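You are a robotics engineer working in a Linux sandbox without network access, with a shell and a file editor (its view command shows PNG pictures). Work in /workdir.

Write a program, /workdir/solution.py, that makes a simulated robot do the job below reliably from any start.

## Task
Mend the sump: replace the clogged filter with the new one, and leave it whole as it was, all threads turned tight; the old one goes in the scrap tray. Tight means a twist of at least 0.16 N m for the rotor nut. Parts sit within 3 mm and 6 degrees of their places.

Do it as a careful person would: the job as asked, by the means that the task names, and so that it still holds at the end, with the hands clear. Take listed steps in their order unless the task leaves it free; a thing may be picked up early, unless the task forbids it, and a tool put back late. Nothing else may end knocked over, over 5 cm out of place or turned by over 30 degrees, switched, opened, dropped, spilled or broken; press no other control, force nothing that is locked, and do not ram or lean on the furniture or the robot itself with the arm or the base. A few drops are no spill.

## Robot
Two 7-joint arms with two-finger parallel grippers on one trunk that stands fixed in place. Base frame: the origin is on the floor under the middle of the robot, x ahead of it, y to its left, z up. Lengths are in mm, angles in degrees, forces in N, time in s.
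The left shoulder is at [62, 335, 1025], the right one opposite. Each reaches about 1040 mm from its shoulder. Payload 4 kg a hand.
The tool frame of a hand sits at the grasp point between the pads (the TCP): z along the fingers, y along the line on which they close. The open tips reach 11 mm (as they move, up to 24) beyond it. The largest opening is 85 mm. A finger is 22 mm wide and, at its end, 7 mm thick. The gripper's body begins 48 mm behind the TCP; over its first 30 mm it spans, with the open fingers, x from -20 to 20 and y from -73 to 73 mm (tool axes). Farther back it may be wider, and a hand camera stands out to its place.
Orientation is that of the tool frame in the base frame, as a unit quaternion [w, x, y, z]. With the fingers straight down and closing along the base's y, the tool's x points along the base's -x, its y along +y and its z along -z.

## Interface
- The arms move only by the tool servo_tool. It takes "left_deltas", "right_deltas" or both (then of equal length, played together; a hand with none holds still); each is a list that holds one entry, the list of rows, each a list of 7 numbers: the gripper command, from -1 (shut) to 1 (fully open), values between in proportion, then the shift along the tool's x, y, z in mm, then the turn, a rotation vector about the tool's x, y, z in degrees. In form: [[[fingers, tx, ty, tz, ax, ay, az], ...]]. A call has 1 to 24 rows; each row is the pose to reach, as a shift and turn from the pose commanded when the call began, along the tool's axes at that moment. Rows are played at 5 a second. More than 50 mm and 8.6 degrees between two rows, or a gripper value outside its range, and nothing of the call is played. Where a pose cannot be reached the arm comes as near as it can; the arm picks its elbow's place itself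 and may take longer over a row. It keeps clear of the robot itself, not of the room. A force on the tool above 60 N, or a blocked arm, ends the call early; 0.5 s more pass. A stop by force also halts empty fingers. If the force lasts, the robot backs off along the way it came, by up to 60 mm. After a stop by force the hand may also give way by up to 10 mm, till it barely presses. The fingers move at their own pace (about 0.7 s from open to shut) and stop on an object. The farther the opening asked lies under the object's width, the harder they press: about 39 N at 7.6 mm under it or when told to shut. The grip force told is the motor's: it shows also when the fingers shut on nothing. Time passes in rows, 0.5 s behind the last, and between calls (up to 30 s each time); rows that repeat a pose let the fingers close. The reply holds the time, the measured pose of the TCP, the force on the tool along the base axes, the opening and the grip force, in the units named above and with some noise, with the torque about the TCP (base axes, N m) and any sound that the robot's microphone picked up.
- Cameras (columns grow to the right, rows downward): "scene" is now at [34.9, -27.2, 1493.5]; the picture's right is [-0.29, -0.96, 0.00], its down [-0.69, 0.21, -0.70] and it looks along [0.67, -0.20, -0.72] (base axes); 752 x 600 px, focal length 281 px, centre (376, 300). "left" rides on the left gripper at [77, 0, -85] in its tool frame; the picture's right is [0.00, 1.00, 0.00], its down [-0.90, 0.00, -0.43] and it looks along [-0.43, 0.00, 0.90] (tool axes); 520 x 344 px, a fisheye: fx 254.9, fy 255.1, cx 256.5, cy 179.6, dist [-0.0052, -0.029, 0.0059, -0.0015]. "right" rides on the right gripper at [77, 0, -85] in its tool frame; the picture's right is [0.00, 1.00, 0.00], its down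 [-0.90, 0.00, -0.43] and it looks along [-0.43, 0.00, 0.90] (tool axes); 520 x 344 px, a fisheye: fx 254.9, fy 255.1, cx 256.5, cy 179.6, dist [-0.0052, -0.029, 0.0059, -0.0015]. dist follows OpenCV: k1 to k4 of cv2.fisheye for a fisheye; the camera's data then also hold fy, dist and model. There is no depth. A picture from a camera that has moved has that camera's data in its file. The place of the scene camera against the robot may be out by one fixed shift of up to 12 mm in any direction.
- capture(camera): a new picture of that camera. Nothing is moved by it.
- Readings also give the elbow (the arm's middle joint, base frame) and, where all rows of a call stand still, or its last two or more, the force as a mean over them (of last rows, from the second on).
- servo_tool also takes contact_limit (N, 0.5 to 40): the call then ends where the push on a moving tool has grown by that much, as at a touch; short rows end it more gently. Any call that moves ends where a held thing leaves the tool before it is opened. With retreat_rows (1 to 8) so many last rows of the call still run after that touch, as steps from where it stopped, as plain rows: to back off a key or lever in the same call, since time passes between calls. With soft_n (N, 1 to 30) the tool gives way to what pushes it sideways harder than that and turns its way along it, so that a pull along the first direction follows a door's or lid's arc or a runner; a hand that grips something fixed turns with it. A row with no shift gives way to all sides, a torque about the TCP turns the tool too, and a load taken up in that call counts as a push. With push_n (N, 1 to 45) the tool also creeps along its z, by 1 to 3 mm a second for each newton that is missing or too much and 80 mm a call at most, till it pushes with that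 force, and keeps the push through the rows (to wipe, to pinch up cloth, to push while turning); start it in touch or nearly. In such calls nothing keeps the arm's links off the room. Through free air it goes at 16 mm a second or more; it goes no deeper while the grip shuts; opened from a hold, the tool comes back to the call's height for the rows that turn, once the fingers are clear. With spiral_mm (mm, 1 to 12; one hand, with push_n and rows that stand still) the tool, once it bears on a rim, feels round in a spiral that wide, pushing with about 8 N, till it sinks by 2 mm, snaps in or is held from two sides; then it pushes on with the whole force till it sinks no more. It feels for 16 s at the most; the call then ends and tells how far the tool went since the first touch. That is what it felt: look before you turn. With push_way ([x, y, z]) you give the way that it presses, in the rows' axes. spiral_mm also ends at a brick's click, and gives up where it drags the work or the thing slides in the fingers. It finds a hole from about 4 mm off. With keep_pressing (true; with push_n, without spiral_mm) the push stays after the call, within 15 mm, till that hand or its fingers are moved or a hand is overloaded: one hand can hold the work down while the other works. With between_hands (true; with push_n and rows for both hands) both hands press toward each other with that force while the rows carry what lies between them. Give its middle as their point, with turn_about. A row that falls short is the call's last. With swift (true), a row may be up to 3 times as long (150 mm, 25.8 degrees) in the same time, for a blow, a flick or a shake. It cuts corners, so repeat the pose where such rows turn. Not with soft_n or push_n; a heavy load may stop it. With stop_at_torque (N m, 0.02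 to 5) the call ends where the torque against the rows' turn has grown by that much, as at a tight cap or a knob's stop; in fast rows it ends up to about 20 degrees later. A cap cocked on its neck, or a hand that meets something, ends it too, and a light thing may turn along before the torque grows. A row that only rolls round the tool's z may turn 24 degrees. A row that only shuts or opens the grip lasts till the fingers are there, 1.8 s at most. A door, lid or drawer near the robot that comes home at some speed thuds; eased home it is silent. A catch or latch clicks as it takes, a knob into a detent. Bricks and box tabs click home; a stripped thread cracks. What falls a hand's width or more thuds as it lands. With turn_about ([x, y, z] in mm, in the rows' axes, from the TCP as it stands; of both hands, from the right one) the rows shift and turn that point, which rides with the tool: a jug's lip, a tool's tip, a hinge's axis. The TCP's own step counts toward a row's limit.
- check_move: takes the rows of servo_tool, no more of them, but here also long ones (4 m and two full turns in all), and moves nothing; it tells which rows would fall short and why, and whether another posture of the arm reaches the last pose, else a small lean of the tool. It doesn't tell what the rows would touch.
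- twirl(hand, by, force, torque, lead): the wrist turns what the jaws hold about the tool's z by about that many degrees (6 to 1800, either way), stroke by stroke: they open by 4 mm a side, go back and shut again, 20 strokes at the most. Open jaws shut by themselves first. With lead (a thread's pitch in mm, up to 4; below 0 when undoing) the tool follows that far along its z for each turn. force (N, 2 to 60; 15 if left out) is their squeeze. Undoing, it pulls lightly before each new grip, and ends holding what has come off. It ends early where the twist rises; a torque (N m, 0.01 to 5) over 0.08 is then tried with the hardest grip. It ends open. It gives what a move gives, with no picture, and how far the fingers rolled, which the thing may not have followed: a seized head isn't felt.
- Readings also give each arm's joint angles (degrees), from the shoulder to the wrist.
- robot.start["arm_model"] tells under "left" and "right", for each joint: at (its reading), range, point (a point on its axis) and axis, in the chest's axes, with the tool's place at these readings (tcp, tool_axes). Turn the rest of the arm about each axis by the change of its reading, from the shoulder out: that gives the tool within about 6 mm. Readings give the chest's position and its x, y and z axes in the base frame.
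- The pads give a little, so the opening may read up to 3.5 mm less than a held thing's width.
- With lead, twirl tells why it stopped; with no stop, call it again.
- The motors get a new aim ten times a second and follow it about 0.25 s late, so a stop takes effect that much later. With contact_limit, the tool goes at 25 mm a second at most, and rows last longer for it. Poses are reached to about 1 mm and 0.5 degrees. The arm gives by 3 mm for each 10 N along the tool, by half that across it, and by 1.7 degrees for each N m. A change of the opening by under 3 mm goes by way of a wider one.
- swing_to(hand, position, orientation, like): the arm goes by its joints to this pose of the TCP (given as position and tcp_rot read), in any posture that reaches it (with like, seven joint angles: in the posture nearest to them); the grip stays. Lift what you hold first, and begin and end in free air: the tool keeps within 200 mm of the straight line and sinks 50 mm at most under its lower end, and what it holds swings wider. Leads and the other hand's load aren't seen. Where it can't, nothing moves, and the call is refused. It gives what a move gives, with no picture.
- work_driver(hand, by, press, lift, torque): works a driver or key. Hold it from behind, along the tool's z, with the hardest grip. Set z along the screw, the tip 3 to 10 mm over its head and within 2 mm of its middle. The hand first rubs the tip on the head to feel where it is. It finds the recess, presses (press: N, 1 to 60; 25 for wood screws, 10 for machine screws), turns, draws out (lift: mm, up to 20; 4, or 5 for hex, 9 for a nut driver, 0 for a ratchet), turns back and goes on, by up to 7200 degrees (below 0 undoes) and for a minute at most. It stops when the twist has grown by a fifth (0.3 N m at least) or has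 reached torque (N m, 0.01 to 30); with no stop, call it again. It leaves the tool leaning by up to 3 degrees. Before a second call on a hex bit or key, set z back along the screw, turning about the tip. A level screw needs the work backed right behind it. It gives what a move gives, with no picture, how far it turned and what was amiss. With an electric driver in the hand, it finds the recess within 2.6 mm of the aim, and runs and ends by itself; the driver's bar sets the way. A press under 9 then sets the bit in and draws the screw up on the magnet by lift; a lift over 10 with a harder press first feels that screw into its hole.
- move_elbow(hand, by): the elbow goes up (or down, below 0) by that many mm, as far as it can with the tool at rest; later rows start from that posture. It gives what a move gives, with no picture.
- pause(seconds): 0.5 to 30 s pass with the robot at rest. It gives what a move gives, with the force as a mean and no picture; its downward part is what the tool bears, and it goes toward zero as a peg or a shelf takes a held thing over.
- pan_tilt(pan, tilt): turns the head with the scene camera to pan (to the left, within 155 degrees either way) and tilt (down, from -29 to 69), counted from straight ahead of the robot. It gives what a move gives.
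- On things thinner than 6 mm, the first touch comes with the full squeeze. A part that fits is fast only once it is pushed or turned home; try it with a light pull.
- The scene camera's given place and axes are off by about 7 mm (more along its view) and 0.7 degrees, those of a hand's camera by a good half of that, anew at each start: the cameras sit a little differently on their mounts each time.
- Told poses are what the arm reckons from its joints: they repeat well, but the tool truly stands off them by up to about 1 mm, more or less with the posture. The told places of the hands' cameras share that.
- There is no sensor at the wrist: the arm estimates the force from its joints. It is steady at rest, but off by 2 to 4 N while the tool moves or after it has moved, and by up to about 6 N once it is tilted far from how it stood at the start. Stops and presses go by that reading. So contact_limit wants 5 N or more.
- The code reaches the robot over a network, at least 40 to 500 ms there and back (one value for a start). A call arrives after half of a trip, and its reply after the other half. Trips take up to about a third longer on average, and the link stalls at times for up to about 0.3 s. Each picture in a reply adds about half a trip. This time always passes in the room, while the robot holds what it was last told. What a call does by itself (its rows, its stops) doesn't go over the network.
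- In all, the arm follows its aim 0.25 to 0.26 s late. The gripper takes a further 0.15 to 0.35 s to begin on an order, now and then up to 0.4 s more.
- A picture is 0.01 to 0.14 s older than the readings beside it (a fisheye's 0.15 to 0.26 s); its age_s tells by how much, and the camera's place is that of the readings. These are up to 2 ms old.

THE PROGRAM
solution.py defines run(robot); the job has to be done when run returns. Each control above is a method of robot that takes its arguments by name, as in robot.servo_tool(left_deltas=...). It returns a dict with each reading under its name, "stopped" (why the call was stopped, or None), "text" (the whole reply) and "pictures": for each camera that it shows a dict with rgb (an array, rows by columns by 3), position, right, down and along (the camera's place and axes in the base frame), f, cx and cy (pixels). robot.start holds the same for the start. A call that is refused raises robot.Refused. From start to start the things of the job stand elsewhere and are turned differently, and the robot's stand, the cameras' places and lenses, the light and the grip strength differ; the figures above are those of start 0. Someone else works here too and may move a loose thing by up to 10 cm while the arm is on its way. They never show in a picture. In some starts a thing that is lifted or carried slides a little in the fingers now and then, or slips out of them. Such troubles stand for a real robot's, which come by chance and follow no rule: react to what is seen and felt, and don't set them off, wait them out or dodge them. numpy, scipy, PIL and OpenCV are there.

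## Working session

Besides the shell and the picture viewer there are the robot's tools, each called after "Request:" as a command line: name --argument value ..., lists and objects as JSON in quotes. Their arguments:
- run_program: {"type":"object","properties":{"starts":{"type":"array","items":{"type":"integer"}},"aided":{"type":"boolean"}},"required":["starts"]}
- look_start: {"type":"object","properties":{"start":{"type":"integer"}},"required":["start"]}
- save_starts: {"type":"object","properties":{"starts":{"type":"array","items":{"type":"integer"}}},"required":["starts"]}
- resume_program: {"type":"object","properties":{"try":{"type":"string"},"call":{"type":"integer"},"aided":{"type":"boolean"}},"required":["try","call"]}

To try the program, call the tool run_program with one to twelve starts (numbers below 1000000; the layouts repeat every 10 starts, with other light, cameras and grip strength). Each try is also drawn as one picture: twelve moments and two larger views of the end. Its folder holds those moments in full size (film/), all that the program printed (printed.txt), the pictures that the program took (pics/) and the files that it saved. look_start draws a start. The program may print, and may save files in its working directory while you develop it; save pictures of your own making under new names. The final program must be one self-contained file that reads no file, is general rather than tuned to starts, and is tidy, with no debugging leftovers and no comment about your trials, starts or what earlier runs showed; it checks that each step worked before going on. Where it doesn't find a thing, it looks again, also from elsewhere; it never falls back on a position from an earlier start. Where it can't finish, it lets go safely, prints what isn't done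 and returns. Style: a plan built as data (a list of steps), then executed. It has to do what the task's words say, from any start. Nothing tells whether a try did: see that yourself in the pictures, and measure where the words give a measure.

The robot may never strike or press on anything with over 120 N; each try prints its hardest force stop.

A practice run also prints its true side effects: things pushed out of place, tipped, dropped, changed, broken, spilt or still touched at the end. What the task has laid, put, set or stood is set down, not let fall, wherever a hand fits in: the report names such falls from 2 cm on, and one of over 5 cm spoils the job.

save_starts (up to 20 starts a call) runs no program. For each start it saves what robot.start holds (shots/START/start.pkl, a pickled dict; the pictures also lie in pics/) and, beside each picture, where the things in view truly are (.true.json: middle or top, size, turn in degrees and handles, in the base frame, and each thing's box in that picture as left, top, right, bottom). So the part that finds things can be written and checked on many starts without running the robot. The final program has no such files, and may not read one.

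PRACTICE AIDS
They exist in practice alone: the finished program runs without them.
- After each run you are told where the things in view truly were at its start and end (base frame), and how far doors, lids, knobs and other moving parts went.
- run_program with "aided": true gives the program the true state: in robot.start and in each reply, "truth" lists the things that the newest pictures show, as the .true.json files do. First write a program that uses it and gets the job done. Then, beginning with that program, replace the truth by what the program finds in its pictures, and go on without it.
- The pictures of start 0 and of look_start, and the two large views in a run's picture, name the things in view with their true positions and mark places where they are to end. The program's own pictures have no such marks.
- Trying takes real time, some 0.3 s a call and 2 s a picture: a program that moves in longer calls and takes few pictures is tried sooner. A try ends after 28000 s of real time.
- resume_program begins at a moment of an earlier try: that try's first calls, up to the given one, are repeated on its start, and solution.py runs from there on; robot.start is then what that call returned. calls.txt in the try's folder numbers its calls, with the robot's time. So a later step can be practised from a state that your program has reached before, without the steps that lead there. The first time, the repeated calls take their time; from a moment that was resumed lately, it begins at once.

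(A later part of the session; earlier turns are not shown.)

```bash
cd /workdir && sed -n 1000,1460p solution.py
```

```text
def hover(part):
    """The gap that is kept under a carried part."""
    return 12 + 0.06 * part.shape.radius


class Bench:
    """What stands where, where there is room, and how a part can be gripped."""

    def __init__(self, sump, arm):
        self.sump, self.arm, self.level = sump, arm, sump.p[2]
        self.seats = {part: sump @ part.seat for part in (NUT, ROTOR, BASKET, STRAINER, OLD_FILTER)}
        self.where = dict(self.seats)
        self.seats[NEW_FILTER] = self.seats[OLD_FILTER]
        self.kept = {}      # room that is kept for parts still to come
        self.shunned = []   # points near which nothing should be put down
        self.origin = sump.p[:2] - 900
        x, y = np.mgrid[0:1800:CELL, 0:1800:CELL] + self.origin[:, None, None]
        self.cells = np.dstack([x, y, np.full(x.shape, self.level)])
        self.green = np.zeros(x.shape, np.uint8)        # cells that have ever been seen bare
        self.bare = np.zeros(x.shape, np.uint8)         # and those that were when last seen
        self.walled = np.zeros(x.shape, bool)           # cells that a wall may stand on, or close by

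    def things(self, but=None):
        return [(HOUSING, self.sump)] + [(p.shape, pose) for p, pose in self.where.items() if p is not but]

    def fixtures(self):
        return [thing for thing in self.things() if thing[0] in (HOUSING, LEAFLET.shape)]

    def add_view(self, view, held=None):
        """Note where the view shows the bare bench top, and where something unknown covers it."""
        pixels, green = view.project(self.cells), view.likeness("green")
        steep = length(self.cells - view.camera.p) < 2.6 * (view.camera.p[2] - self.level)
        unknown = view.usable & (green < 0.1) & (view.rgb[..., 1] > 40)
        for shape, pose in self.things(held):
            view.blank(unknown, pose(shape.hull), 5)
        self.bare[steep & (view.at(unknown, pixels) > 0)] = 0
        self.bare[steep & (view.at(green * view.usable, pixels) > 0.5)] = 1
        self.green |= self.bare
        self.walled = depth_within(self.spanned(np.r_[self.cells[self.top() > 0], ROBOT_SPACE])) < 30

    def index(self, points):
        cell = np.clip(np.round((points[..., :2] - self.origin) / CELL), 0, len(self.cells) - 1)
        return tuple(np.moveaxis(cell.astype(int), -1, 0))

    def spanned(self, points):
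        outline = cv2.convexHull(np.int32(np.c_[self.index(points)[::-1]]))
        return cv2.fillConvexPoly(np.zeros_like(self.green), outline, 1)

    def footprint(self, shape, pose, border=0.0):
        return grown(self.spanned(pose(shape.hull)), border) > 0

    def top(self):
        """The cells of the bench top, whether covered or not."""
        _, labels, stats, _ = cv2.connectedComponentsWithStats(self.green)
        return self.spanned(self.cells[labels == 1 + stats[1:, cv2.CC_STAT_AREA].argmax()])

    def free(self):
        return cv2.morphologyEx(self.bare, cv2.MORPH_CLOSE, np.ones((4, 4)))

    def relief(self, but=None):
        """How high the known things stand on each cell."""
        heights = np.zeros(self.green.shape, np.float32)
        for shape, pose in self.things(but):
            points = pose(shape.points(4))
            np.maximum.at(heights, self.index(points), np.float32(points[:, 2] - self.level))
        return heights

    def hazards(self, but, low):
        """The relief with a margin, with whatever may stand where the top is not seen, and walls."""
        unseen = self.free() == 0 if low else np.ones(self.green.shape, bool)
        for shape, pose in self.things(but) if low else []:
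            unseen[self.footprint(shape, pose, 15)] = False
        heights = np.maximum(self.relief(but), np.float32(TALLEST_THING * unseen))
        return np.where(self.walled, WALL, grown(heights, 10))

    def rise_needed(self, points, many, heights):
        """How far each of many poses must rise for its points to be above the heights."""
        points = many(points)
        return (heights[self.index(points)] + self.level - points[..., 2]).max(-1)

    def open_ground(self, places, eye=None):
        """Those of the places at which a loose thing can stand on the bench, and be seen by the eye."""
        keep = grown(self.top(), 20)[self.index(places)] > 0
        for shape, pose in self.fixtures():
            points = pose.inv()(np.c_[places, np.full(len(places), self.level + 20)])
            keep &= shape.gap(points) > 5
            if eye is not None:
                keep &= ~shape.hides(pose.inv()(eye), points)
        return places[keep]

    def possible(self, part, pose):
        """Whether the part can be there without going through what is fixed."""
        return all(gap_between(part.shape, pose, *fixture) > -4 for fixture in self.fixtures())

    def tumbled(self, part, centre, count):
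        """Random poses in which a dropped part may have come to rest about the centre."""
        shape, random = part.shape, np.random.default_rng(0)
        if shape.is_round:
            tilts = random.choice(np.r_[np.repeat(part.rests, 30), 0:180:2], count)
        else:
            tilts = random.normal(0, 14, count)
        turns = np.c_[random.uniform(0, 360, count), tilts, random.uniform(0, 360, count)]
        if part is ROTOR:       # it may also stand on its edge
            turns[::5, 1:] = random.normal((90, 0), 3, (count // 5, 2))
        R = Rotation.from_euler("ZXZ", turns, degrees=True).as_matrix()
        p = centre + np.c_[random.normal(0, 55, (count, 2)), np.zeros(count)] - R @ shape.middle
        heights = self.relief(part)
        heights[self.footprint(Shape([Cylinder(10, 0, 1, POST_X)]), self.sump, CELL)] = 0
        for some in np.array_split(np.arange(count), 20):
            p[some, 2] += self.rise_needed(shape.hull[::3], Pose(p[some], R[some]), heights)
        if part in self.seats:
            some = np.flatnonzero(abs(tilts) < 30)[:count // 10]
            pivot = np.array([POST_X * (part is STRAINER), 0, 0])
            p[some] = (self.seats[part](pivot) - R[some] @ pivot
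                       + np.outer(random.uniform(0, part.entry, len(some)), UP))
        return Pose(p, R)

    def height(self, shape, pose):
        return pose(shape.hull)[:, 2].min() - self.level

    def clearance(self, shape, pose, but=None):
        """The least gap between the shape and the bench with what stands on it."""
        return min(self.height(shape, pose), *(gap_between(shape, pose, *t) for t in self.things(but)))

    def place_of(self, part, pose):
        """Where the part is at rest in this pose; None if it is nowhere proper."""
        if part in self.seats:
            x, y, z = self.seats[part].inv()(pose.p)
            turned = abs(wrap(pose.yaw - self.sump.yaw)) if part is STRAINER else 0
            if math.hypot(x, y) < 4 and -4 < z < (12 if part is NUT else 3) and max(pose.tilt, turned) < 4:
                return IN_SUMP
            x, y, z = self.where.get(TRAY, self.sump).inv()(pose(part.shape.middle))
            if abs(x) < 55 and abs(y) < 45 and z < 45:
                return IN_TRAY
        flat = min(abs(pose.tilt - tilt) for tilt in part.rests) < 4
        return ON_BENCH if flat and self.height(part.shape, pose) < 3 else None

    def seated(self, part):
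        return self.place_of(part, self.where[part]) == IN_SUMP

    def hand_fits(self, part, hand, opening, margin):
        """Whether the open hand can come to this pose, both along its own axis and from above."""
        shape, widest = hand_shape(opening), hand_shape(85).hull
        if any(self.walled[self.index(hand.backed(back)(widest))].any() for back in (0, STAND_OFF)):
            return False
        ways = ([hand.backed(back) for back in (7, 25, STAND_OFF)]
                + [hand.backed(back).raised(up) for back in (0, STAND_OFF) for up in (30, 70, 110)])
        return (self.clearance(shape, hand, part) > min(margin, 0.5)
                and all(self.clearance(shape, pose, part) > margin for pose in ways))

    def covered(self, part):
        """Whether the seated rotor hangs over the part."""
        pose, rotor = self.where[part], self.where.get(ROTOR)
        return (part is not ROTOR and rotor and pose.p[2] < rotor.p[2] - 15
                and gap_between(part.shape, pose.raised(rotor.p[2] - pose.p[2]), ROTOR.shape, rotor) < 12)

    def room_for(self, part):
        """For each cell, how far it is to anything but bare bench top."""
        free = self.free() & ~self.walled
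        for shape, pose in self.things(part) + [(p.shape, s) for p, s in self.kept.items() if p is not part]:
            free[self.footprint(shape, pose)] = 0
        return depth_within(free)

    def onward(self, part, many):
        """How awkward it would be to take the part from each of the poses and hold it upright."""
        seat, heights, costs = self.seats[part], grown(self.relief(part), 10), np.full(len(many.p), DEAD_END)
        for grip in part.firm_grips(50):
            opening, there = round(grip.width + 16), 180 - (seat @ grip.pose).tilt
            if abs((many[0] @ grip.pose).R[2, 1]) > 0.1 or grip.pose(hand_outline(opening))[:, 2].min() < 1:
                continue
            if not part.shape.is_round:
                fits = self.hand_fits(part, seat @ grip.pose, opening, 2)
                there = self.arm.strain(seat @ grip.pose, self.lift_from(part, seat)) if fits else np.inf
            hands = many @ grip.pose
            cost = self.arm.strain(hands, 40) + there
            some = np.flatnonzero(cost < costs)
            some = some[self.rise_needed(hand_outline(opening), hands[some], heights) < 0]
            costs[some] = cost[some]
        return costs

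    def spots(self, part, tilt=0):
        """Poses in which the part can be put on the bench, and how poor each one is."""
        shape, room, inside = part.shape, self.room_for(part), depth_within(self.top())
        places = self.cells[::3, ::3][room[::3, ::3] > 20][:, :2]
        reach = length(places - self.arm.shoulder[:2])
        many = resting_poses(part, tilt, self.level, places[(reach > 380) & (reach < 780)], 15.0)
        corners = map(np.linspace, shape.hull.min(0), shape.hull.max(0), (7, 5, 2))
        corners = many(list(itertools.product(*corners)))
        under = self.index(corners)
        margin, outward = room[under].min(1), many.p - self.arm.shoulder
        reach = length(outward[:, :2])
        cost = (-np.minimum(margin, 35) - 0.4 * np.minimum(inside[under].min(1), 160 if shape.is_round else 90)
                + 0.12 * np.maximum(0, reach - 590) + 0.2 * np.maximum(0, reach - 680)
                + 0.09 * length(many.p - self.seats[part].p))
        for point in self.shunned:
            cost += 50 * ramp(length(corners[..., :2] - point[:2]).min(1), 110, 50)
        if not shape.is_round:
            cost += 12 * abs(np.sin(np.radians(many.yaw - bearing(outward))))
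        any_turn = shape.is_round and tilt in (0, 180)
        best = np.flatnonzero(margin >= 10)
        if len(best) and not any_turn:
            cost[best] += 0.3 * self.onward(part, many[best])
        best = best[np.argsort(cost[best])][:120 if any_turn else 1500]
        choices = list(itertools.product(best, ALL_ROUND if any_turn else [0]))
        return [many[i].spun(spin) for i, spin in choices], np.array([cost[i] for i, _ in choices])

    def targets(self, part, to, tilt=0):
        """Poses that the part may be brought to, and how poor each one is."""
        if to == ON_BENCH:
            return self.spots(part, tilt)
        place = self.seats[part] if to == IN_SUMP else self.where[TRAY].raised(TRAY_FLOOR)
        poses = [place.spun(spin) for spin in (ALL_ROUND if part.shape.is_round else [0])]
        return poses, np.zeros(len(poses))

    def lift_from(self, part, pose):
        """How far the part must rise from this pose to be free."""
        seat = self.seats[part]
        if length((pose.p - seat.p)[:2]) < 20:
            return max(seat.p[2] + part.entry + 8 - pose.p[2], 10)
        return hover(part)

    def plan(self, part, pose, grips, targets, fits=EASY_FITS):
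        """The least awkward (grip, opening, target) that takes the part from its pose to a target.

        With no pose, the part is in the hand already.
        """
        poses, costs = targets
        if not poses:
            return None
        places, options = Pose.stack(poses), []
        up = UP @ poses[0].R
        for grip in grips:
            here = self.arm.strain(grip.taking(pose), max(self.lift_from(part, pose), 40)) if pose else 0.0
            if np.isfinite(here):
                many = places.spun(bearing(up) - bearing(-grip.pose.axis)) if abs(up[2]) < 0.5 else places
                there = costs + self.arm.strain(many @ grip.pose, max(self.lift_from(part, poses[0]), 40))
                if np.isfinite(there.min()):
                    ranks = np.unique(np.geomspace(1, np.isfinite(there).sum(), 50).round().astype(int)) - 1
                    options.append((here + there.min() + grip.cost, grip, many[np.argsort(there)[ranks]]))
        options.sort(key=lambda option: option[0])
        for play, margin in fits:
            for _, grip, best in options:
                opening = round(grip.width + play)
                if not pose or (gap_between(hand_shape(opening), grip.taking(pose), part.shape, pose) > 0.5
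                                and self.hand_fits(part, grip.taking(pose), opening, margin)):
                    for target in best:
                        if self.hand_fits(part, target @ grip.pose, opening, max(margin, 2)):
                            return grip, opening, target
        return None

    def choose_grip(self, part, to):
        """A goal for the part and a plan for it: the goal that is asked, else a better pose on the bench."""
        pose = self.where[part]
        if part.shape.is_round:
            side = np.cross(UP, pose.axis if 8 < pose.tilt < 172 else pose.p - self.arm.shoulder)
            pose = self.where[part] = pose.spun(bearing(side @ pose.R))
        on_stud = part is NUT and self.seated(NUT)
        firm = part.firm_grips(0 if on_stud or (part is NUT and to == IN_SUMP) else 40)
        if self.covered(part):
            return None
        ways = [(to, firm, 0)] + [(ON_BENCH, part.grips, tilt) for tilt in part.rests if not on_stud]
        if part is ROTOR and pose.tilt > 60:    # on its edge: set down well past its tipping point
            pose = self.where[part] = pose.spun(180 * (pose.R[2, 1] < 0))
            ways = [(ON_BENCH, ROTOR_EDGE_GRIPS, 45)]
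        for fits, (goal, grips, tilt) in itertools.product((EASY_FITS, TIGHT_FITS), ways):
            plan = self.plan(part, pose, grips, self.targets(part, goal, tilt), fits)
            if plan:
                return goal, plan
        return None

    def blocker(self, part):
        """The one movable thing without which the part could be gripped, if there is one."""
        for other in (NUT, BASKET, NEW_FILTER, OLD_FILTER, ROTOR, STRAINER):
            pose, loose = self.where[other], not self.seated(NUT if other is ROTOR else other)
            if other is not part and loose and length(pose.p - self.where[part].p) < 150 + other.shape.radius:
                del self.where[other]
                helps = self.choose_grip(part, ON_BENCH)
                self.where[other] = pose
                if helps and self.choose_grip(other, ON_BENCH):
                    return other
        return None

    def keep_room(self, parts):
        """Keep room on the bench for each of the parts, in this order of choice."""
        built_in = {part: self.where.pop(part) for part in [NUT] + parts}
        for part in parts:
            plan = self.plan(part, self.seats[part], part.firm_grips(40), self.spots(part))
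            if plan:
                self.kept[part] = plan[2]
        self.where.update(built_in)


# ---------------------------------------------------------------- getting about

TOUCH = 7.0             # the push that ends a careful move
LEG = 120.0             # how far a part is carried between two looks
DETOURS = list(itertools.product((-220, -150, -90, -45, 45, 90, 150, 220), ((0, 0.4), (0.2, 0.8), (0.6, 1))))


class Mover:
    """Moves the working hand, and what it holds, clear of everything."""

    arm = bench = held = grip = None

    def held_pose(self, hand):
        return hand @ self.grip.pose.inv()

    def check_hold(self, stopped=None):
        if self.held and (self.arm.width < self.grip.width - 6 or "left the tool" in (stopped or "")):
            self.bench.where[self.held], self.held = self.held_pose(self.arm.pose), None
            raise Trouble("it slipped out of the fingers")

    def check_free(self, stopped):
        self.check_hold(stopped)
        if stopped:
            raise Trouble(f"the arm was stopped: {stopped}")

    def feel(self, goal, step):
        """Move till the goal or a touch that repeats; returns how far short the hand stays."""
        short = math.inf
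        for _ in range(4):
            stopped = self.arm.move(goal, step, contact_limit=TOUCH)
            self.check_hold(stopped)
            before, short = short, length(goal.p - self.arm.pose.p)
            if not stopped or before - short < 1.5:
                break
        return short

    def body(self):
        """Points all through the hand and what it holds, in the tool frame."""
        if not self.held:
            return np.r_[hand_shape(85).points(13), hand_shape(20).points(13)]
        return np.r_[hand_shape(round(self.grip.width)).points(13),
                     self.grip.pose.inv()(self.held.shape.points(13))]

    def route(self, goal, heights, aside=0.0, between=(0.2, 0.8)):
        """Poses on the way to the goal, each as low as the heights allow."""
        arm, start, body = self.arm, self.arm.pose, self.body()
        span = (goal.p - start.p) * [1, 1, 0]
        corners = np.outer([0, *between, 1], span) + np.outer([0, aside, aside, 0], np.cross(UP, unit(span)))
        along = np.r_[0, np.cumsum(length(np.diff(corners, axis=0)) + 1e-6)]
        way = Pose.stack([start] + arm.path(start, goal, math.inf, along[-1] / (10 if self.held else 25)))
        for k in (0, 1):
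            way.p[:, k] = start.p[k] + np.interp(np.linspace(0, along[-1], len(way.p)), along, corners[:, k])
        for _ in range(2):
            z = way.p[:, 2] + self.bench.rise_needed(body, way, heights)
            z = maximum_filter1d(z, 3) + (hover(self.held) if self.held else 10)
            z[0], z[-1] = max(z[0], start.p[2]), max(z[-1], goal.p[2])
            if not self.held:
                z = np.minimum(np.maximum.accumulate(z), np.maximum.accumulate(z[::-1])[::-1])
            if z.max() > self.bench.level + WALL:
                return None
            way = arm.within_reach(way.raised(z - way.p[:, 2]))
        return way

    def drop(self, way):
        return self.held_pose(way)(self.held.shape.hull)[..., 2].min(1) - self.bench.level

    def safest_route(self, goal, heights):
        """The way on which the held part stays lowest, and farthest from the bench's edges."""
        inside = depth_within(self.bench.top())

        def risk(way):
            exposure = (10 + self.drop(way)) * (1 + 3 * ramp(inside[self.bench.index(way.p)], 200, 40))
            return length(np.diff(way.p, axis=0)) @ exposure[1:]

        detours = DETOURS if self.held.shape.is_round and length((goal.p - self.arm.pose.p)[:2]) > 70 else []
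        ways = [self.route(goal, heights, *detour) for detour in [()] + detours]
        return min(filter(None, ways), key=risk, default=None)

    def travel(self, goal, opening=None, leg=math.inf):
        """Go to the goal, or stop at a low point after the length of a leg."""
        arm, step = self.arm, 10.5 if self.held else 28
        heights = self.bench.hazards(self.held, low=bool(self.held))
        way = self.safest_route(goal, heights) if self.held else self.route(goal, heights)
        if not way:
            raise Trouble("there is no free way")
        if self.held:
            gone = np.r_[0, np.cumsum(length(np.diff(way.p[:, :2], axis=0)))]
            halts = np.flatnonzero((gone > leg) & (gone < gone[-1] - 50) & (self.drop(way) < hover(self.held) + 5))
            if len(halts):
                way, goal = way[:halts[0] + 1], way[halts[0]]
        poses = [way[i] for i in range(len(way.p))]
        if arm.pose.apart(poses[0])[0] > 2:
            self.check_free(arm.move(poses[0], 5, contact_limit=25))
        if opening:
            arm.opening = opening
        comes_down = poses[-1].apart(goal)[0] > 20
        poses += [] if comes_down else [goal]
        rows = [row for a, b in zip(poses, poses[1:]) for row in arm.path(a, b, step)]
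        self.check_free(arm.play(rows + rows[-1:]))
        if comes_down:
            self.check_free(arm.move(goal, 10, contact_limit=25))
        if max(arm.pose.apart(goal)) > 8:
            raise Trouble("the arm does not get there")


# ---------------------------------------------------------------- finding things

MAYBE, SURE, CERTAIN = 0.5, 0.64, 0.8      # merits of a fit
AS_EXPECTED = 0.14                         # added for a thing that is just where it should be
SURVEY_VIEWS = [(190, 0, 0), (70, -90, 0), (70, -90, 28), (70, 0, 28), (70, 90, 28), (70, 90, 0), (60, 0, 0)]


class Scout(Mover):
    """Finds things with the camera of the working hand."""

    def __init__(self, robot):
        self.robot = robot
        self.arms = [Arm(robot, side) for side in ("left", "right")]
        self.casts = {name: colour_cast(np.asarray(picture["rgb"]))
                      for name, picture in robot.start["pictures"].items()}
        self.mounts = {arm: arm.pose.inv() @ camera_pose(robot.start["pictures"][arm.side])
                       for arm in self.arms}
        self.correction = Pose()

    def capture(self, camera):
        return View(self.robot.capture(camera=camera)["pictures"][camera], self.casts[camera])

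    def snap(self, arm=None):
        """Take a picture, and bring what is known up to date with it."""
        arm = arm or self.arm
        view = self.capture(arm.side)
        view.camera = view.told @ self.correction
        view.hand = arm.pose = view.told @ self.mounts[arm].inv()
        view.mask_fingers(arm.width)
        if self.held:
            self.refit_grip(view)
            view.mask(self.held_pose(view.hand)(self.held.shape.hull), 6)
        if self.bench:
            self.follow_moved(view)
            self.bench.add_view(view, self.held)
        return view

    def refit_grip(self, view):
        """See whether the held part has slid in the fingers."""
        expected = self.held_pose(view.hand)
        pads = view.hand([0, 0, tip_reach(self.grip.width) - PAD_DEPTH])
        pose = find_in_hand(self.held, expected, pads, view)
        shift, turn = expected.apart(pose)
        if shift > 1.8 or turn > 2.2:
            self.grip = self.grip._replace(pose=pose.inv() @ view.hand)

    def follow_moved(self, view):
        """Where the view shows bare bench top in the place of a thing, look for it round about."""
        bench, bare = self.bench, cv2.erode(view.likeness("green") * view.usable, np.ones((3, 3))) > 0.5
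        for part, pose in list(bench.where.items()):
            if (part not in (self.held, LEAFLET) and bench.place_of(part, pose) == ON_BENCH
                    and view.at(bare, view.project(pose(part.shape.core))).any()):
                score, found = self.find_on_bench(part, [view], pose.p, 130, part.rests[:1])
                if score > CERTAIN:
                    bench.where[part] = turned_like(part, found, pose)

    def look_at(self, point, wind=0.0):
        """A view of the point from above; None where the hand has no room for it."""
        heights = self.bench.hazards(self.held, low=False)
        for back in range(130, 300, 20):
            hand = self.arm.facing(point, back, wind)
            if self.bench.rise_needed(self.body(), hand, heights) < -20:
```

```bash
cd /workdir && sed -n 1460,1981p solution.py
```

```text
            if self.bench.rise_needed(self.body(), hand, heights) < -20:
                self.travel(hand, None if self.held else 85)
                return self.snap()
        return None

    def sight_sump(self):
        """Rough poses of the sump, from high views in which an orange nut lies by a blue basket."""
        pan = self.robot.start["head pan, tilt"][0]
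        for turn, outward in ((0, 18), (30, 0), (-30, 35), (0, -10)):
            for arm in self.arms:
                aside = arm.shoulder + rot(z=arm.sign * outward) @ [400, 0, 110]
                arm.swing(arm.facing(aside, lean=22))
            if turn or outward < 0:
                self.robot.pan_tilt(pan=pan + turn, tilt=45)
            scene = self.capture("scene")
            for arm in reversed(self.arms):
                for sump in sumps_in([scene, self.snap(arm)]):
                    yield sump, scene

    def measure_sump(self, rough):
        """The sump's pose, fitted together with the camera's mounting; None if it is not a sump."""
        arm, views, pixels = self.arm, [], []
        for back, wind, lean in SURVEY_VIEWS:
            self.check_free(arm.move(arm.facing(rough((0, 0, STUD_Z + 3)), back, wind, lean)))
            view = self.snap()
            expected = view.project(rough(NUT_MIDDLE))
            blobs = [middle for middle, _ in view.blobs("orange", 120) if length(middle - expected) < 70]
            if not blobs:
                return None, views
            views.append(view)
            pixels.append(min(blobs, key=lambda middle: length(middle - expected)))
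        nut, shift = triangulate(views, pixels, trust=0.05)
        for view in views:
            view.camera = view.told @ Pose(shift)
        turns = [rough.R @ rot(z=turn) for turn in np.arange(-24, 25, 1.5)]
        sump = max((Pose(nut - R @ NUT_MIDDLE, R) for R in turns), key=lambda s: support(WHOLE_SUMP, s, views))
        sump, correction = calibrate(views, sump, Pose(shift), (5, 4, 4, 3, 3, 2, 2, 2))
        if support(WHOLE_SUMP, sump, views) < 0.4:
            return None, views
        self.correction = correction
        return sump, views

    def survey(self):
        """Find the sump and the things round it, and keep room for the parts that come off."""
        for rough, scene in self.sight_sump():
            self.arm = min(self.arms, key=lambda arm: length(arm.shoulder - rough.p))
            sump, views = self.measure_sump(rough)
            if sump:
                break
        else:
            raise Failure("the sump is not to be seen")
        bench = self.bench = Bench(sump, self.arm)
        for view in [scene] + views:
            bench.add_view(view)
        for part in (LEAFLET, NEW_FILTER, TRAY):
            fits = [self.find_on_bench(part, [view], sump.p, 700, part.rests[:1])
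                    for view in views + [scene] * (part is TRAY)]
            if part is LEAFLET:
                poses = [refine(part.shape, pose, views, LEVEL) for _, pose in fits if pose]
                fits = [(merit(part.shape, pose, views), pose) for pose in poses]
            score, pose = best_of(fits)
            if score > MAYBE:
                bench.where[part] = pose
        self.locate(NEW_FILTER)
        self.locate(TRAY)
        bench.keep_room([STRAINER, ROTOR, BASKET])

    def find_on_bench(self, part, views, centre, radius, tilts):
        bench, eye = self.bench, views[0].camera.p
        places = places_round(centre, radius, 6 if part.shape.radius < 150 else 12)
        places = bench.open_ground(places[length(places - eye[:2]) < 2.2 * (eye[2] - bench.level)], eye)
        return best_of(fit for fit in find_resting(part, views, bench.level, places, tilts)
                       if bench.possible(part, fit[1]))

    def find_seated(self, part, views):
        """Fit of a part that is in its seat, or stuck a little above it."""
        shape, seat = part.exposed, self.bench.seats[part]
        starts, spin = [seat], 0 if shape.is_round else 2
        if part is ROTOR:
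            turns = Pose.stack([seat.spun(turn) for turn in range(-90, 90, 2)])
            starts.append(turns[score_poses(shape, turns, views, 2.5).argmax()])
        pose = max((refine(shape, start.raised(up), views, (2, 2, 3, 2, 2, spin))
                    for start in starts for up in (0, 4, 8)), key=lambda fit: merit(shape, fit, views))
        if self.bench.place_of(part, pose) == IN_SUMP:
            up = pose.p[2] - seat.p[2]
            level = Pose(seat.p + UP * up * (up > 3), rot(z=pose.yaw))
            pose = refine(shape, level, views, (2, 2, 0.2, 0, 0, spin))
        return part_merit(part, pose, views, built_in=True) + AS_EXPECTED, pose

    def find_tumbled(self, part, views, centre):
        """Fit of a part that may lie anyhow about the centre."""
        many = self.bench.tumbled(part, centre, 20000 if part.shape.is_round else 80000)
        spread = (4, 4, 4) + (min(12.0, 400 / part.shape.radius),) * 3
        poses = [refine(part.shape, pose, views, FREE) for pose in search(part.shape, many, views, spread, seeds=60)]
        return best_of((part_merit(part, pose, views) - 0.04, pose) for pose in poses)

    def guesses(self, part, views, near):
        """Fits of the part to the views, beginning with the likeliest places."""
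        bench, middle = self.bench, near(part.shape.middle)
        place = bench.place_of(part, near)
        if part in bench.seats and length((near.p - bench.seats[part].p)[:2]) < 60:
            yield self.find_seated(part, views)
        if place != IN_SUMP:
            pose = refine(part.shape, near, views, LEVEL if place == ON_BENCH else (3, 3, 1, 1.5, 1.5, 1.5))
            yield part_merit(part, pose, views) + AS_EXPECTED * (max(near.apart(pose)) < 4), pose
        if part is not TRAY and TRAY in bench.where and length(near.p - bench.where[TRAY].p) < 200:
            floor = bench.where[TRAY].raised(TRAY_FLOOR).p
            yield best_of(find_resting(part, views, floor[2], places_round(floor, 60, 6), part.rests))
        yield self.find_on_bench(part, views, middle, 30, part.rests)
        yield self.find_on_bench(part, views, middle, 400, part.rests)

    def recognise(self, part, views, near):
        """The best fit of the part to the views, and its merit."""
        best = (0.0, None)
        for guess in self.guesses(part, views, near):
            best = best_of([best, guess])
            if best[0] > CERTAIN:
                break
        score, pose = best
        return score, pose and turned_like(part, pose, near)

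    def examine(self, part, point, near, closely):
        """Look for the part about the point, from three sides unless one look is enough."""
        views, fits = [], []
        for view in filter(None, (self.look_at(point, wind) for wind in (0, 80, -80))):
            views.append(view)
            fits.append(self.recognise(part, [view], near))
            score, pose = fits[-1]
            if score > CERTAIN and (not closely or length((pose.p - point)[:2]) > 100):
                return fits[-1]
        if not views:
            return 0.0, None
        joint = best_of([self.recognise(part, views, best_of(fits)[1] or near), self.find_tumbled(part, views, point)])
        hints = [(score if score > CERTAIN else min(score, SURE), pose) for score, pose in fits]
        return joint if joint[0] > SURE else best_of([joint, *hints])

    def search_points(self, part, centre):
        """Points to examine: where the part was, the sump, then whatever a sweep shows like it."""
        bench = self.bench
        yield centre
        if part in bench.seats and length((centre - bench.sump.p)[:2]) > 50:
            yield bench.sump((0, 0, RIM_Z))
        sweep = bench.open_ground(places_round(centre, 900, 180))
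        sweep = sweep[length(sweep - self.arm.shoulder[:2]) < 850]
        for xy in sweep[np.argsort(length(sweep - centre[:2]))]:
            view = self.look_at(np.r_[xy, bench.level + 60])
            score, pose = self.find_on_bench(part, [view], xy, 400, part.rests) if view else (0.0, None)
            if score > MAYBE:
                yield pose(part.shape.middle)

    def locate(self, part, closely=False):
        """Find the part, wherever it is now."""
        last = self.bench.where.get(part, self.bench.sump)
        for point in self.search_points(part, last(part.shape.middle)):
            score, pose = self.examine(part, point, last, closely)
            if score > MAYBE and length((pose(part.shape.middle) - point)[:2]) > 80:
                score, pose = self.examine(part, pose(part.shape.middle), pose, closely)
            if score > SURE:
                self.bench.where[part] = pose
                return pose
        raise Missing(f"the {part.name} is not to be seen")


# ---------------------------------------------------------------- handling the parts

TRIES = 9
PITCH = 1.25
TIGHT = 0.35            # N m, about twice what the nut needs
ROTOR_UPSET = Pose((0, 0, 22), rot(x=180))


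class Job(Scout):
    """Picks the parts up, and puts them down or builds them in."""

    def approach(self, hand):
        """From the stand-off, bring the open fingers round what they are to grip."""
        near = hand.backed(STAND_OFF - 15)
        self.check_free(self.arm.move(near, 8))
        self.arm.settle(near, 0.8)
        if self.feel(hand, 4) > 2.5:
            self.arm.move(near, 8)
            raise Trouble("the fingers met something on the way to it")
        self.arm.settle(hand)

    def reach_for(self, part, to):
        """Bring the fingers round the part; returns the grip, and where it can go with that."""
        bench = self.bench
        for _ in range(4):
            choice = bench.choose_grip(part, to)
            if not choice:
                raise Blocked("it cannot be gripped where it lies")
            via, (grip, opening, target) = choice
            before = bench.where[part]
            self.travel(grip.taking(before).backed(STAND_OFF), opening)
            score, pose = self.recognise(part, [self.snap()], before)
            if score < MAYBE:
                raise Trouble("it is no longer where it was seen")
            bench.where[part] = pose
            if max(before.apart(pose)) < 6:
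                self.approach(grip.taking(pose))
                return grip, via, target
        raise Trouble("it is not seen twice in the same place")

    def grasp(self, part, grip):
        """Shut the fingers on the part; it is drawn to the middle between them."""
        arm = self.arm
        arm.set_opening(0)
        if abs(arm.width - grip.width + 1) > 4:
            self.let_go(grip.width)
            raise Trouble("the fingers did not close on it as they should")
        in_hand = grip.pose.inv() if grip.askew else arm.pose.inv() @ self.bench.where[part]
        between_pads = in_hand(grip.pose([0, 0, tip_reach(grip.width) - PAD_DEPTH]))
        self.held, self.grip = part, grip._replace(pose=in_hand.shifted([0, -between_pads[1], 0]).inv())

    def pick(self, part, to):
        """Grip the part and lift it; returns where it can go with that grip."""
        arm, bench = self.arm, self.bench
        grip, via, target = self.reach_for(part, to)
        pose = bench.where[part]
        self.grasp(part, grip)
        if part is NUT and bench.seated(NUT):
            self.unscrew()
        elif bench.place_of(part, pose) == ON_BENCH:
            bench.bare[bench.footprint(part.shape, pose, 15)] = 1
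        rise = bench.lift_from(part, self.held_pose(arm.pose))
        self.check_free(arm.move(arm.pose.raised(rise), 5, contact_limit=25))
        return via, target

    def unscrew(self):
        for _ in range(6):
            if "come off" in self.arm.twirl(-720, lead=-PITCH):
                return
        self.held = None
        self.let_go(self.grip.width)
        raise Trouble("it does not come off")

    def aim(self, to, target):
        """The target as it was if that still serves, else a new one for the part as it is held."""
        bench, part = self.bench, self.held
        if target and to == IN_TRAY:
            target = Pose(bench.where[TRAY].raised(TRAY_FLOOR).p, target.R)
        if target and to == ON_BENCH and bench.room_for(part)[bench.footprint(part.shape, target)].min() < 5:
            target = None
        plan = (target and bench.plan(part, None, [self.grip], ([target], np.zeros(1)))
                or bench.plan(part, None, [self.grip], bench.targets(part, to)))
        if not plan:
            raise Trouble(f"as it is held it cannot be put {to}")
        return plan[2]

    def carry(self, to, target):
        """Take the held part to just over its target, with looks on the way; returns the target."""
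        arm, bench = self.arm, self.bench
        for looks in range(12):
            target = self.aim(to, target)
            over = (target @ self.grip.pose).raised(bench.lift_from(self.held, target))
            gap = max(arm.pose.apart(over))
            if looks and gap < 12:
                if gap > 2.5:
                    self.check_free(arm.move(over, 5, contact_limit=25))
                return target
            self.travel(over, leg=LEG)
            view = self.snap()
            if to == IN_TRAY and length(arm.pose.p - over.p) < 10:
                score, pose = self.recognise(TRAY, [view], bench.where[TRAY])
                bench.where[TRAY] = pose if score > MAYBE else self.locate(TRAY)
        raise Trouble(f"it cannot be carried to its place {to}")

    def put(self, to, target=None):
        """Leave the held part at its goal; returns whether it is seen there afterwards."""
        bench, part = self.bench, self.held
        target = self.carry(to, target)
        if to == IN_SUMP:
            self.insert(target)
        else:
            self.set_down(target)
        bench.kept.pop(part, None)
        self.let_go(self.grip.width)
        score, pose = self.recognise(part, [self.snap()], bench.where[part])
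        if score > MAYBE:
            bench.where[part] = pose
        return score > SURE and bench.place_of(part, pose) == to

    def set_down(self, target):
        """Lower the held part till it stands."""
        for _ in range(2):
            below = (target @ self.grip.pose).raised(-5)
            if self.feel(below, 2.5) < 11:
                return
            self.snap()
        raise Trouble("something is in the way under it")

    def insert(self, target):
        """Lower the held part into its seat, feeling round for it where it meets a rim."""
        arm, part = self.arm, self.held

        def left_to_go():
            return arm.pose.p[2] - (target @ self.grip.pose).p[2]

        home = 11 if part is NUT else 3
        arm.settle((target @ self.grip.pose).raised(part.entry + 6))
        self.feel((target @ self.grip.pose).raised(-4), 2.5)
        for _ in range(3):
            if left_to_go() > 12:
                self.snap()
            if left_to_go() > home:
                self.check_hold(arm.play([arm.pose] * 3, push_n=10, spiral_mm=4,
                                         push_way=[float(v) for v in -UP @ arm.pose.R]))
                self.feel(arm.pose.raised(-left_to_go() - 4), 2.5)
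            if left_to_go() <= max(home, 9):
                return
        raise Trouble("it does not go in")

    def let_go(self, width):
        """Open the fingers and draw them back."""
        arm = self.arm
        if self.held:
            self.bench.where[self.held], self.held = self.held_pose(arm.pose), None
        arm.set_opening(width + 10)
        arm.move(arm.within_reach(arm.pose.backed(STAND_OFF)), 8)

    def lower_and_let_go(self):
        if self.held:
            self.feel(self.arm.pose.raised(-250), 4)
            self.let_go(self.grip.width)

    def put_aside(self):
        """Put the held part on the bench, upright if its grip allows."""
        bench, part = self.bench, self.held
        for tilt in part.rests:
            plan = bench.plan(part, None, [self.grip], bench.spots(part, tilt))
            if plan:
                return self.put(ON_BENCH, plan[2])
        return self.lower_and_let_go()

    def make_way(self, part, to, other):
        """Move another part out of the way; a rotor that is needed goes back afterwards."""
        bench, seated = self.bench, self.bench.seated(other)
        bench.shunned.append(bench.where[part](part.shape.middle))
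        self.bring(other, ON_BENCH, afresh=True)
        if seated:
            bench.kept[other] = bench.seats[other]
            try:
                self.bring(part, ON_BENCH, afresh=True)
            finally:
                if to == IN_SUMP and not self.held:
                    self.seat_rotor()

    def uncover(self, part, to, trouble):
        """Find the part anew after a trouble, and move what hides it or keeps the fingers from it."""
        bench = self.bench
        if self.held:
            self.put_aside()
        if isinstance(trouble, Missing) and part is NUT and bench.seated(ROTOR) and not bench.seated(NUT):
            bench.where[NUT] = bench.sump
            self.make_way(NUT, to, ROTOR)
        self.locate(part, closely=True)
        other = isinstance(trouble, Blocked) and bench.blocker(part)
        if other:
            self.make_way(part, to, other)
            self.locate(part)

    def bring(self, part, to, afresh=False):
        """Get the part to its goal, trying again after each trouble; afresh: even if it is there."""
        bench, last = self.bench, None
        for attempt in range(TRIES):
            try:
                if attempt or self.held:
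                    self.uncover(part, to, last)
                else:
                    self.locate(part)
                if bench.place_of(part, bench.where[part]) == to != IN_SUMP and (attempt or not afresh):
                    return
                last = None
                via, target = self.pick(part, to)
                if self.put(via, target) and via == to:
                    return
            except Trouble as trouble:
                print(f"{part.name}: {trouble}")
                last = trouble
                if self.held:
                    bench.shunned.append(self.arm.pose.p)
                if isinstance(trouble, Missing) and attempt > 1:
                    break
        raise Failure(f"the {part.name} could not be put {to}")

    def spin_rotor(self, goal):
        """Turn the rotor on its post, by one of its arms, till it lies like the goal; returns its pose."""
        arm, bench = self.arm, self.bench
        for _ in range(4):
            pose = turned_like(ROTOR, self.locate(ROTOR), goal)
            turn = twist(pose.R.T @ goal.R)
            if abs(turn) < 3:
                return pose
            grip = min(rotor_grips((-75, 75)), key=lambda g: arm.strain(pose @ g.pose, STAND_OFF)
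                       + arm.strain(pose.spun(turn) @ g.pose, STAND_OFF))
            self.travel((pose @ grip.pose).backed(STAND_OFF), grip.width + 16)
            self.approach(pose @ grip.pose)
            arm.set_opening(grip.width + 2)
            turns = np.linspace(0, turn + math.copysign(1, turn), 2 + int(abs(turn) / 3))
            arm.play([pose.spun(angle) @ grip.pose for angle in turns], contact_limit=12)
            bench.where[ROTOR] = pose.spun(turn)
            self.let_go(grip.width)
        raise Trouble(f"the {ROTOR.name} does not stay as it is turned")

    def turn_rotor_over(self):
        """With the hand level, lift the rotor off its post by one end, roll it over and put it on again."""
        arm, bench, post = self.arm, self.bench, self.bench.seats[ROTOR].p
        for aside, grip in itertools.product((50, 40, 60, 30), ROTOR_END_GRIPS):
            target = Pose(post, rot(z=arm.heading(post) - arm.sign * aside + 180))
            if all(bench.hand_fits(ROTOR, pose @ grip.pose, 36, 4) for pose in (target, target @ ROTOR_UPSET)):
                break
        else:
            raise Trouble("there is no room to turn it over")
        target = Pose(post, self.spin_rotor(target).R)
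        bench.where[ROTOR] = target @ ROTOR_UPSET
        hand = grip.taking(bench.where[ROTOR])
        clear = hand.backed(2 * STAND_OFF)
        above = arm.facing(clear.raised(150).p)
        self.travel(above, 36)
        try:
            arm.swing(clear.raised(150))
            self.check_free(arm.move(clear, 10, contact_limit=25))
            self.approach(hand)
            self.grasp(ROTOR, grip)
            self.check_free(arm.move(hand.raised(60), 5, contact_limit=25))
            rolls = np.linspace(0, math.copysign(180, -arm.sign * arm.joints[6]), 24)
            self.check_free(arm.play([hand.raised(60).spun(roll) for roll in rolls]))
            self.snap()
            self.insert(target)
            self.let_go(grip.width)
        finally:
            self.lower_and_let_go()
            arm.move(Pose(clear.p, arm.pose.R), 10, contact_limit=25)
            arm.move(arm.pose.raised(150), 20)
            arm.swing(above)
            bench.where[ROTOR] = turned_like(ROTOR, target, bench.seats[ROTOR])

    def seat_rotor(self):
        """Put the rotor on its post, with its nozzles up."""
        for _ in range(4):
            self.bring(ROTOR, IN_SUMP)
            pose = self.bench.where[ROTOR]
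            try:
                views = filter(None, (self.look_at(pose.raised(22).p, wind) for wind in (0, 80, -80)))
                if any(nozzle_contrast(pose, view) > 0.06 for view in views):
                    return
                print(f"{ROTOR.name}: it is upside down")
                self.turn_rotor_over()
            except Trouble as trouble:
                print(f"{ROTOR.name}: {trouble}")
        raise Failure(f"the {ROTOR.name} could not be turned right side up")

    def turn_nut_home(self):
        """Turn the nut till the twist rises; returns whether it is then down on its seat."""
        arm, bench = self.arm, self.bench
        grip, _, _ = self.reach_for(NUT, IN_SUMP)
        stops = (arm.twirl(720, lead=PITCH, torque=TIGHT) for _ in range(5))
        tight = any("torque" in stop for stop in stops) and "torque" in arm.twirl(60, lead=PITCH, torque=TIGHT)
        self.let_go(grip.width + 4)
        score, pose = self.find_seated(NUT, [self.snap()])
        bench.where[NUT] = pose
        return tight and score > SURE and pose.p[2] - bench.seats[NUT].p[2] < 3.5

    def tighten_nut(self):
        for _ in range(3):
            try:
                if self.turn_nut_home():
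                    return
                print(f"{NUT.name}: it is not tight on its seat")
            except Trouble as trouble:
                print(f"{NUT.name}: {trouble}")
            self.bring(NUT, IN_SUMP)
        raise Failure(f"the {NUT.name} does not get tight")

    def align_rotor(self):
        self.spin_rotor(self.bench.seats[ROTOR])

    def withdraw(self):
        """Put down what is still held, and take the hand away."""
        try:
            if self.held:
                self.put_aside()
        except Trouble:
            self.lower_and_let_go()
        if self.bench:
            self.travel(self.arm.facing(self.arm.shoulder + [400, 0, 90]))


# ---------------------------------------------------------------- the plan

PLAN = [
    ("find the sump, the new filter and the tray", Job.survey, ()),
    ("unscrew the rotor nut", Job.bring, (NUT, ON_BENCH)),
    ("lift off the spray rotor", Job.bring, (ROTOR, ON_BENCH)),
    ("take out the basket", Job.bring, (BASKET, ON_BENCH)),
    ("lift off the strainer", Job.bring, (STRAINER, ON_BENCH)),
    ("put the clogged filter in the scrap tray", Job.bring, (OLD_FILTER, IN_TRAY)),
    ("put the new filter in", Job.bring, (NEW_FILTER, IN_SUMP)),
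    ("put the strainer back", Job.bring, (STRAINER, IN_SUMP)),
    ("put the basket back", Job.bring, (BASKET, IN_SUMP)),
    ("put the spray rotor back", Job.seat_rotor, ()),
    ("set the rotor nut on its stud", Job.bring, (NUT, IN_SUMP)),
    ("turn the rotor nut tight", Job.tighten_nut, ()),
    ("see that the rotor stands as it did", Job.align_rotor, ()),
    ("see that the clogged filter is still in the tray", Job.bring, (OLD_FILTER, IN_TRAY)),
]


def run(robot):
    job = Job(robot)
    for number, (_, action, arguments) in enumerate(PLAN):
        try:
            action(job, *arguments)
        except Exception as trouble:    # whatever it is, the hand must let go safely
            print(f"Stopped: {trouble}. Not done: " + "; ".join(step[0] for step in PLAN[number:]) + ".")
            break
    else:
        print("The filter is replaced and the sump is whole again.")
    try:
        job.withdraw()
    except Trouble as trouble:
        print(f"The hand could not be taken away: {trouble}.")
```

```bash
cd /workdir && cat runs/022_start41/printed.txt; grep -n twirl runs/022_start41/calls.txt | cut -c1-260; echo; grep -n twirl runs/022_start39/calls.txt | cut -c1-260; echo; for s in 20 21 22 23; do echo == $s; grep -i -A1 "twirl" runs/017_start$s/log.txt | cut -c1-420 | tail -12; done
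```

```text
The filter is replaced and the sump is whole again.
33:33 141.4 s twirl
34:34 213.5 s twirl
35:35 285.8 s twirl
36:36 305.2 s twirl
258:258 806.2 s twirl
259:259 868.5 s twirl
260:260 938.6 s twirl
261:261 951.0 s twirl

32:32 166.6 s twirl
33:33 238.4 s twirl
34:34 310.2 s twirl
35:35 330.2 s twirl
235:235 844.2 s twirl
236:236 906.5 s twirl
237:237 968.1 s twirl
238:238 991.8 s twirl
239:239 1004.5 s twirl

== 20
 36  315.2      + {'fingers rolled': -180.0, 'strokes': 2}
--
251  801.6    . twirl  {'hand': 'right', 'by': 720, 'force': 30, 'lead': 1.25, 'torque': 0.35} [668.6, -250.8, 899.8] F [-0.6, -0.2, 0.8] w 45.6 q [5, 49, -5, 59, 4, 73, -2]  
251  801.6      + {'fingers rolled': 720.0, 'strokes': 6}
252  852.5    . twirl  {'hand': 'right', 'by': 720, 'force': 30, 'lead': 1.25, 'torque': 0.35} [668.6, -250.5, 897.8] F [-2.2, -1.3, 0.1] w 44.9 q [24, 51, 37, 62, -29, 75, -163]  
252  852.5      + {'fingers rolled': 720.0, 'strokes': 5}
253  913.4    . twirl  {'hand': 'right', 'by': 720, 'force': 30, 'lead': 1.25, 'torque': 0.35} [668.5, -250.6, 895.2] F [-1.5, -1.1, -0.4] w 44.9 q [23, 52, 37, 60, -30, 76, -163]  
253  913.4      + {'fingers rolled': 720.0, 'strokes': 5}
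254  935.9    . twirl  {'hand': 'right', 'by': 720, 'force': 30, 'lead': 1.25, 'torque': 0.35} [668.2, -250.5, 895.6] F [-0.8, -1.4, 1.4] w 44.9 q [7, 48, 0, 60, 0, 71, -10] STOP: the twist at the wrist rose to the torque asked for  
254  935.9      + {'fingers rolled': 1.0, 'strokes': 2}
255  948.4    . twirl  {'hand': 'right', 'by': 60, 'force': 30, 'lead': 1.25, 'torque': 0.35} [668.0, -250.6, 895.8] F [0.1, -0.9, 2.1] w 44.9 q [7, 48, 0, 60, 0, 71, -10] STOP: the twist at the wrist rose to the torque asked for  
255  948.4      + {'fingers rolled': 1.0, 'strokes': 2}
== 21
 34  308.4      + {'fingers rolled': -180.0, 'strokes': 2}
--
267  806.5    . twirl  {'hand': 'right', 'by': 720, 'force': 30, 'lead': 1.25, 'torque': 0.35} [667.9, -199.8, 897.2] F [-0.3, -0.3, 0.5] w 47.6 q [27, 52, 37, 58, -29, 78, -164]  
267  806.5      + {'fingers rolled': 720.0, 'strokes': 5}
268  868.5    . twirl  {'hand': 'right', 'by': 720, 'force': 30, 'lead': 1.25, 'torque': 0.35} [667.5, -200.3, 895.8] F [-2.3, -1.7, -0.7] w 47.6 q [26, 52, 36, 58, -29, 78, -163]  
268  868.5      + {'fingers rolled': 720.0, 'strokes': 5}
269  929.5    . twirl  {'hand': 'right', 'by': 720, 'force': 30, 'lead': 1.25, 'torque': 0.35} [666.9, -199.8, 894.1] F [-1.1, -0.7, -0.8] w 47.6 q [27, 53, 36, 58, -28, 77, -164]  
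269  929.5      + {'fingers rolled': 720.0, 'strokes': 5}
270  952.8    . twirl  {'hand': 'right', 'by': 720, 'force': 30, 'lead': 1.25, 'torque': 0.35} [666.8, -199.7, 894.5] F [-0.9, -1.3, -0.6] w 46.8 q [12, 50, 1, 57, -1, 73, -21] STOP: the twist at the wrist rose to the torque asked for  
270  952.8      + {'fingers rolled': 21.0, 'strokes': 2}
271  964.8    . twirl  {'hand': 'right', 'by': 60, 'force': 30, 'lead': 1.25, 'torque': 0.35} [666.5, -199.7, 894.9] F [-1.1, -3.4, -0.5] w 44.7 q [12, 50, 1, 57, -1, 73, -21] STOP: the twist at the wrist rose to the torque asked for  
271  964.8      + {'fingers rolled': 1.0, 'strokes': 2}
== 22
 34  296.0      + {'fingers rolled': -720.0, 'strokes': 5}
 35  315.6    . twirl  {'hand': 'right', 'by': -720, 'force': 30, 'lead': -1.25} [667.6, -199.6, 908.0] F [0.3, 1.5, -0.4] w 29.6 q [-2, 54, -37, 55, 30, 79, 163] STOP: it has come off its thread and is still held  
 35  315.6      + {'fingers rolled': -180.0, 'strokes': 2}
--
261  790.7    . twirl  {'hand': 'right', 'by': 720, 'force': 30, 'lead': 1.25, 'torque': 0.35} [667.6, -199.6, 899.5] F [0.8, -1.1, 0.4] w 45.6 q [28, 52, 37, 58, -28, 77, -164]  
261  790.7      + {'fingers rolled': 720.0, 'strokes': 5}
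262  852.2    . twirl  {'hand': 'right', 'by': 720, 'force': 30, 'lead': 1.25, 'torque': 0.35} [668.4, -199.2, 896.7] F [0.0, -0.1, 1.8] w 44.9 q [27, 52, 36, 58, -28, 77, -164]  
262  852.2      + {'fingers rolled': 720.0, 'strokes': 5}
263  923.0    . twirl  {'hand': 'right', 'by': 720, 'force': 30, 'lead': 1.25, 'torque': 0.35} [668.1, -199.7, 894.7] F [-1.5, -1.1, -0.2] w 44.9 q [23, 51, 26, 58, -20, 75, -121] STOP: the twist at the wrist rose to the torque asked for  
263  923.0      + {'fingers rolled': 694.0, 'strokes': 6}
264  936.0    . twirl  {'hand': 'right', 'by': 60, 'force': 30, 'lead': 1.25, 'torque': 0.35} [668.4, -199.3, 894.8] F [-0.8, 0.6, 0.9] w 44.9 q [23, 51, 26, 58, -20, 75, -122] STOP: the twist at the wrist rose to the torque asked for  
264  936.0      + {'fingers rolled': 1.0, 'strokes': 2}
== 23
 37  307.0      + {'fingers rolled': -710.0, 'strokes': 5}
 38  326.5    . twirl  {'hand': 'right', 'by': -720, 'force': 30, 'lead': -1.25} [668.0, -149.2, 907.9] F [-0.7, -0.8, -2.3] w 29.7 q [4, 56, -35, 51, 29, 81, 156] STOP: it has come off its thread and is still held  
 38  326.5      + {'fingers rolled': -180.0, 'strokes': 2}
--
247  828.4    . twirl  {'hand': 'right', 'by': 720, 'force': 30, 'lead': 1.25, 'torque': 0.35} [668.2, -149.8, 897.6] F [0.4, -0.8, 0.3] w 47.1 q [15, 52, -3, 53, 3, 75, -1]  
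247  828.4      + {'fingers rolled': 720.0, 'strokes': 6}
248  891.5    . twirl  {'hand': 'right', 'by': 720, 'force': 30, 'lead': 1.25, 'torque': 0.35} [668.0, -150.0, 895.5] F [0.2, 1.2, -2.8] w 47.1 q [15, 52, -3, 53, 3, 75, -2]  
248  891.5      + {'fingers rolled': 720.0, 'strokes': 6}
249  953.5    . twirl  {'hand': 'right', 'by': 720, 'force': 30, 'lead': 1.25, 'torque': 0.35} [668.0, -150.1, 893.7] F [0.6, 0.2, -1.0] w 46.7 q [25, 53, 22, 53, -17, 77, -112] STOP: the twist at the wrist rose to the torque asked for  
249  953.5      + {'fingers rolled': 683.0, 'strokes': 6}
250  965.8    . twirl  {'hand': 'right', 'by': 60, 'force': 30, 'lead': 1.25, 'torque': 0.35} [668.0, -150.0, 894.0] F [1.5, 0.0, -0.5] w 44.9 q [25, 53, 22, 53, -18, 77, -114] STOP: the twist at the wrist rose to the torque asked for  
250  965.8      + {'fingers rolled': 1.0, 'strokes': 2}
```

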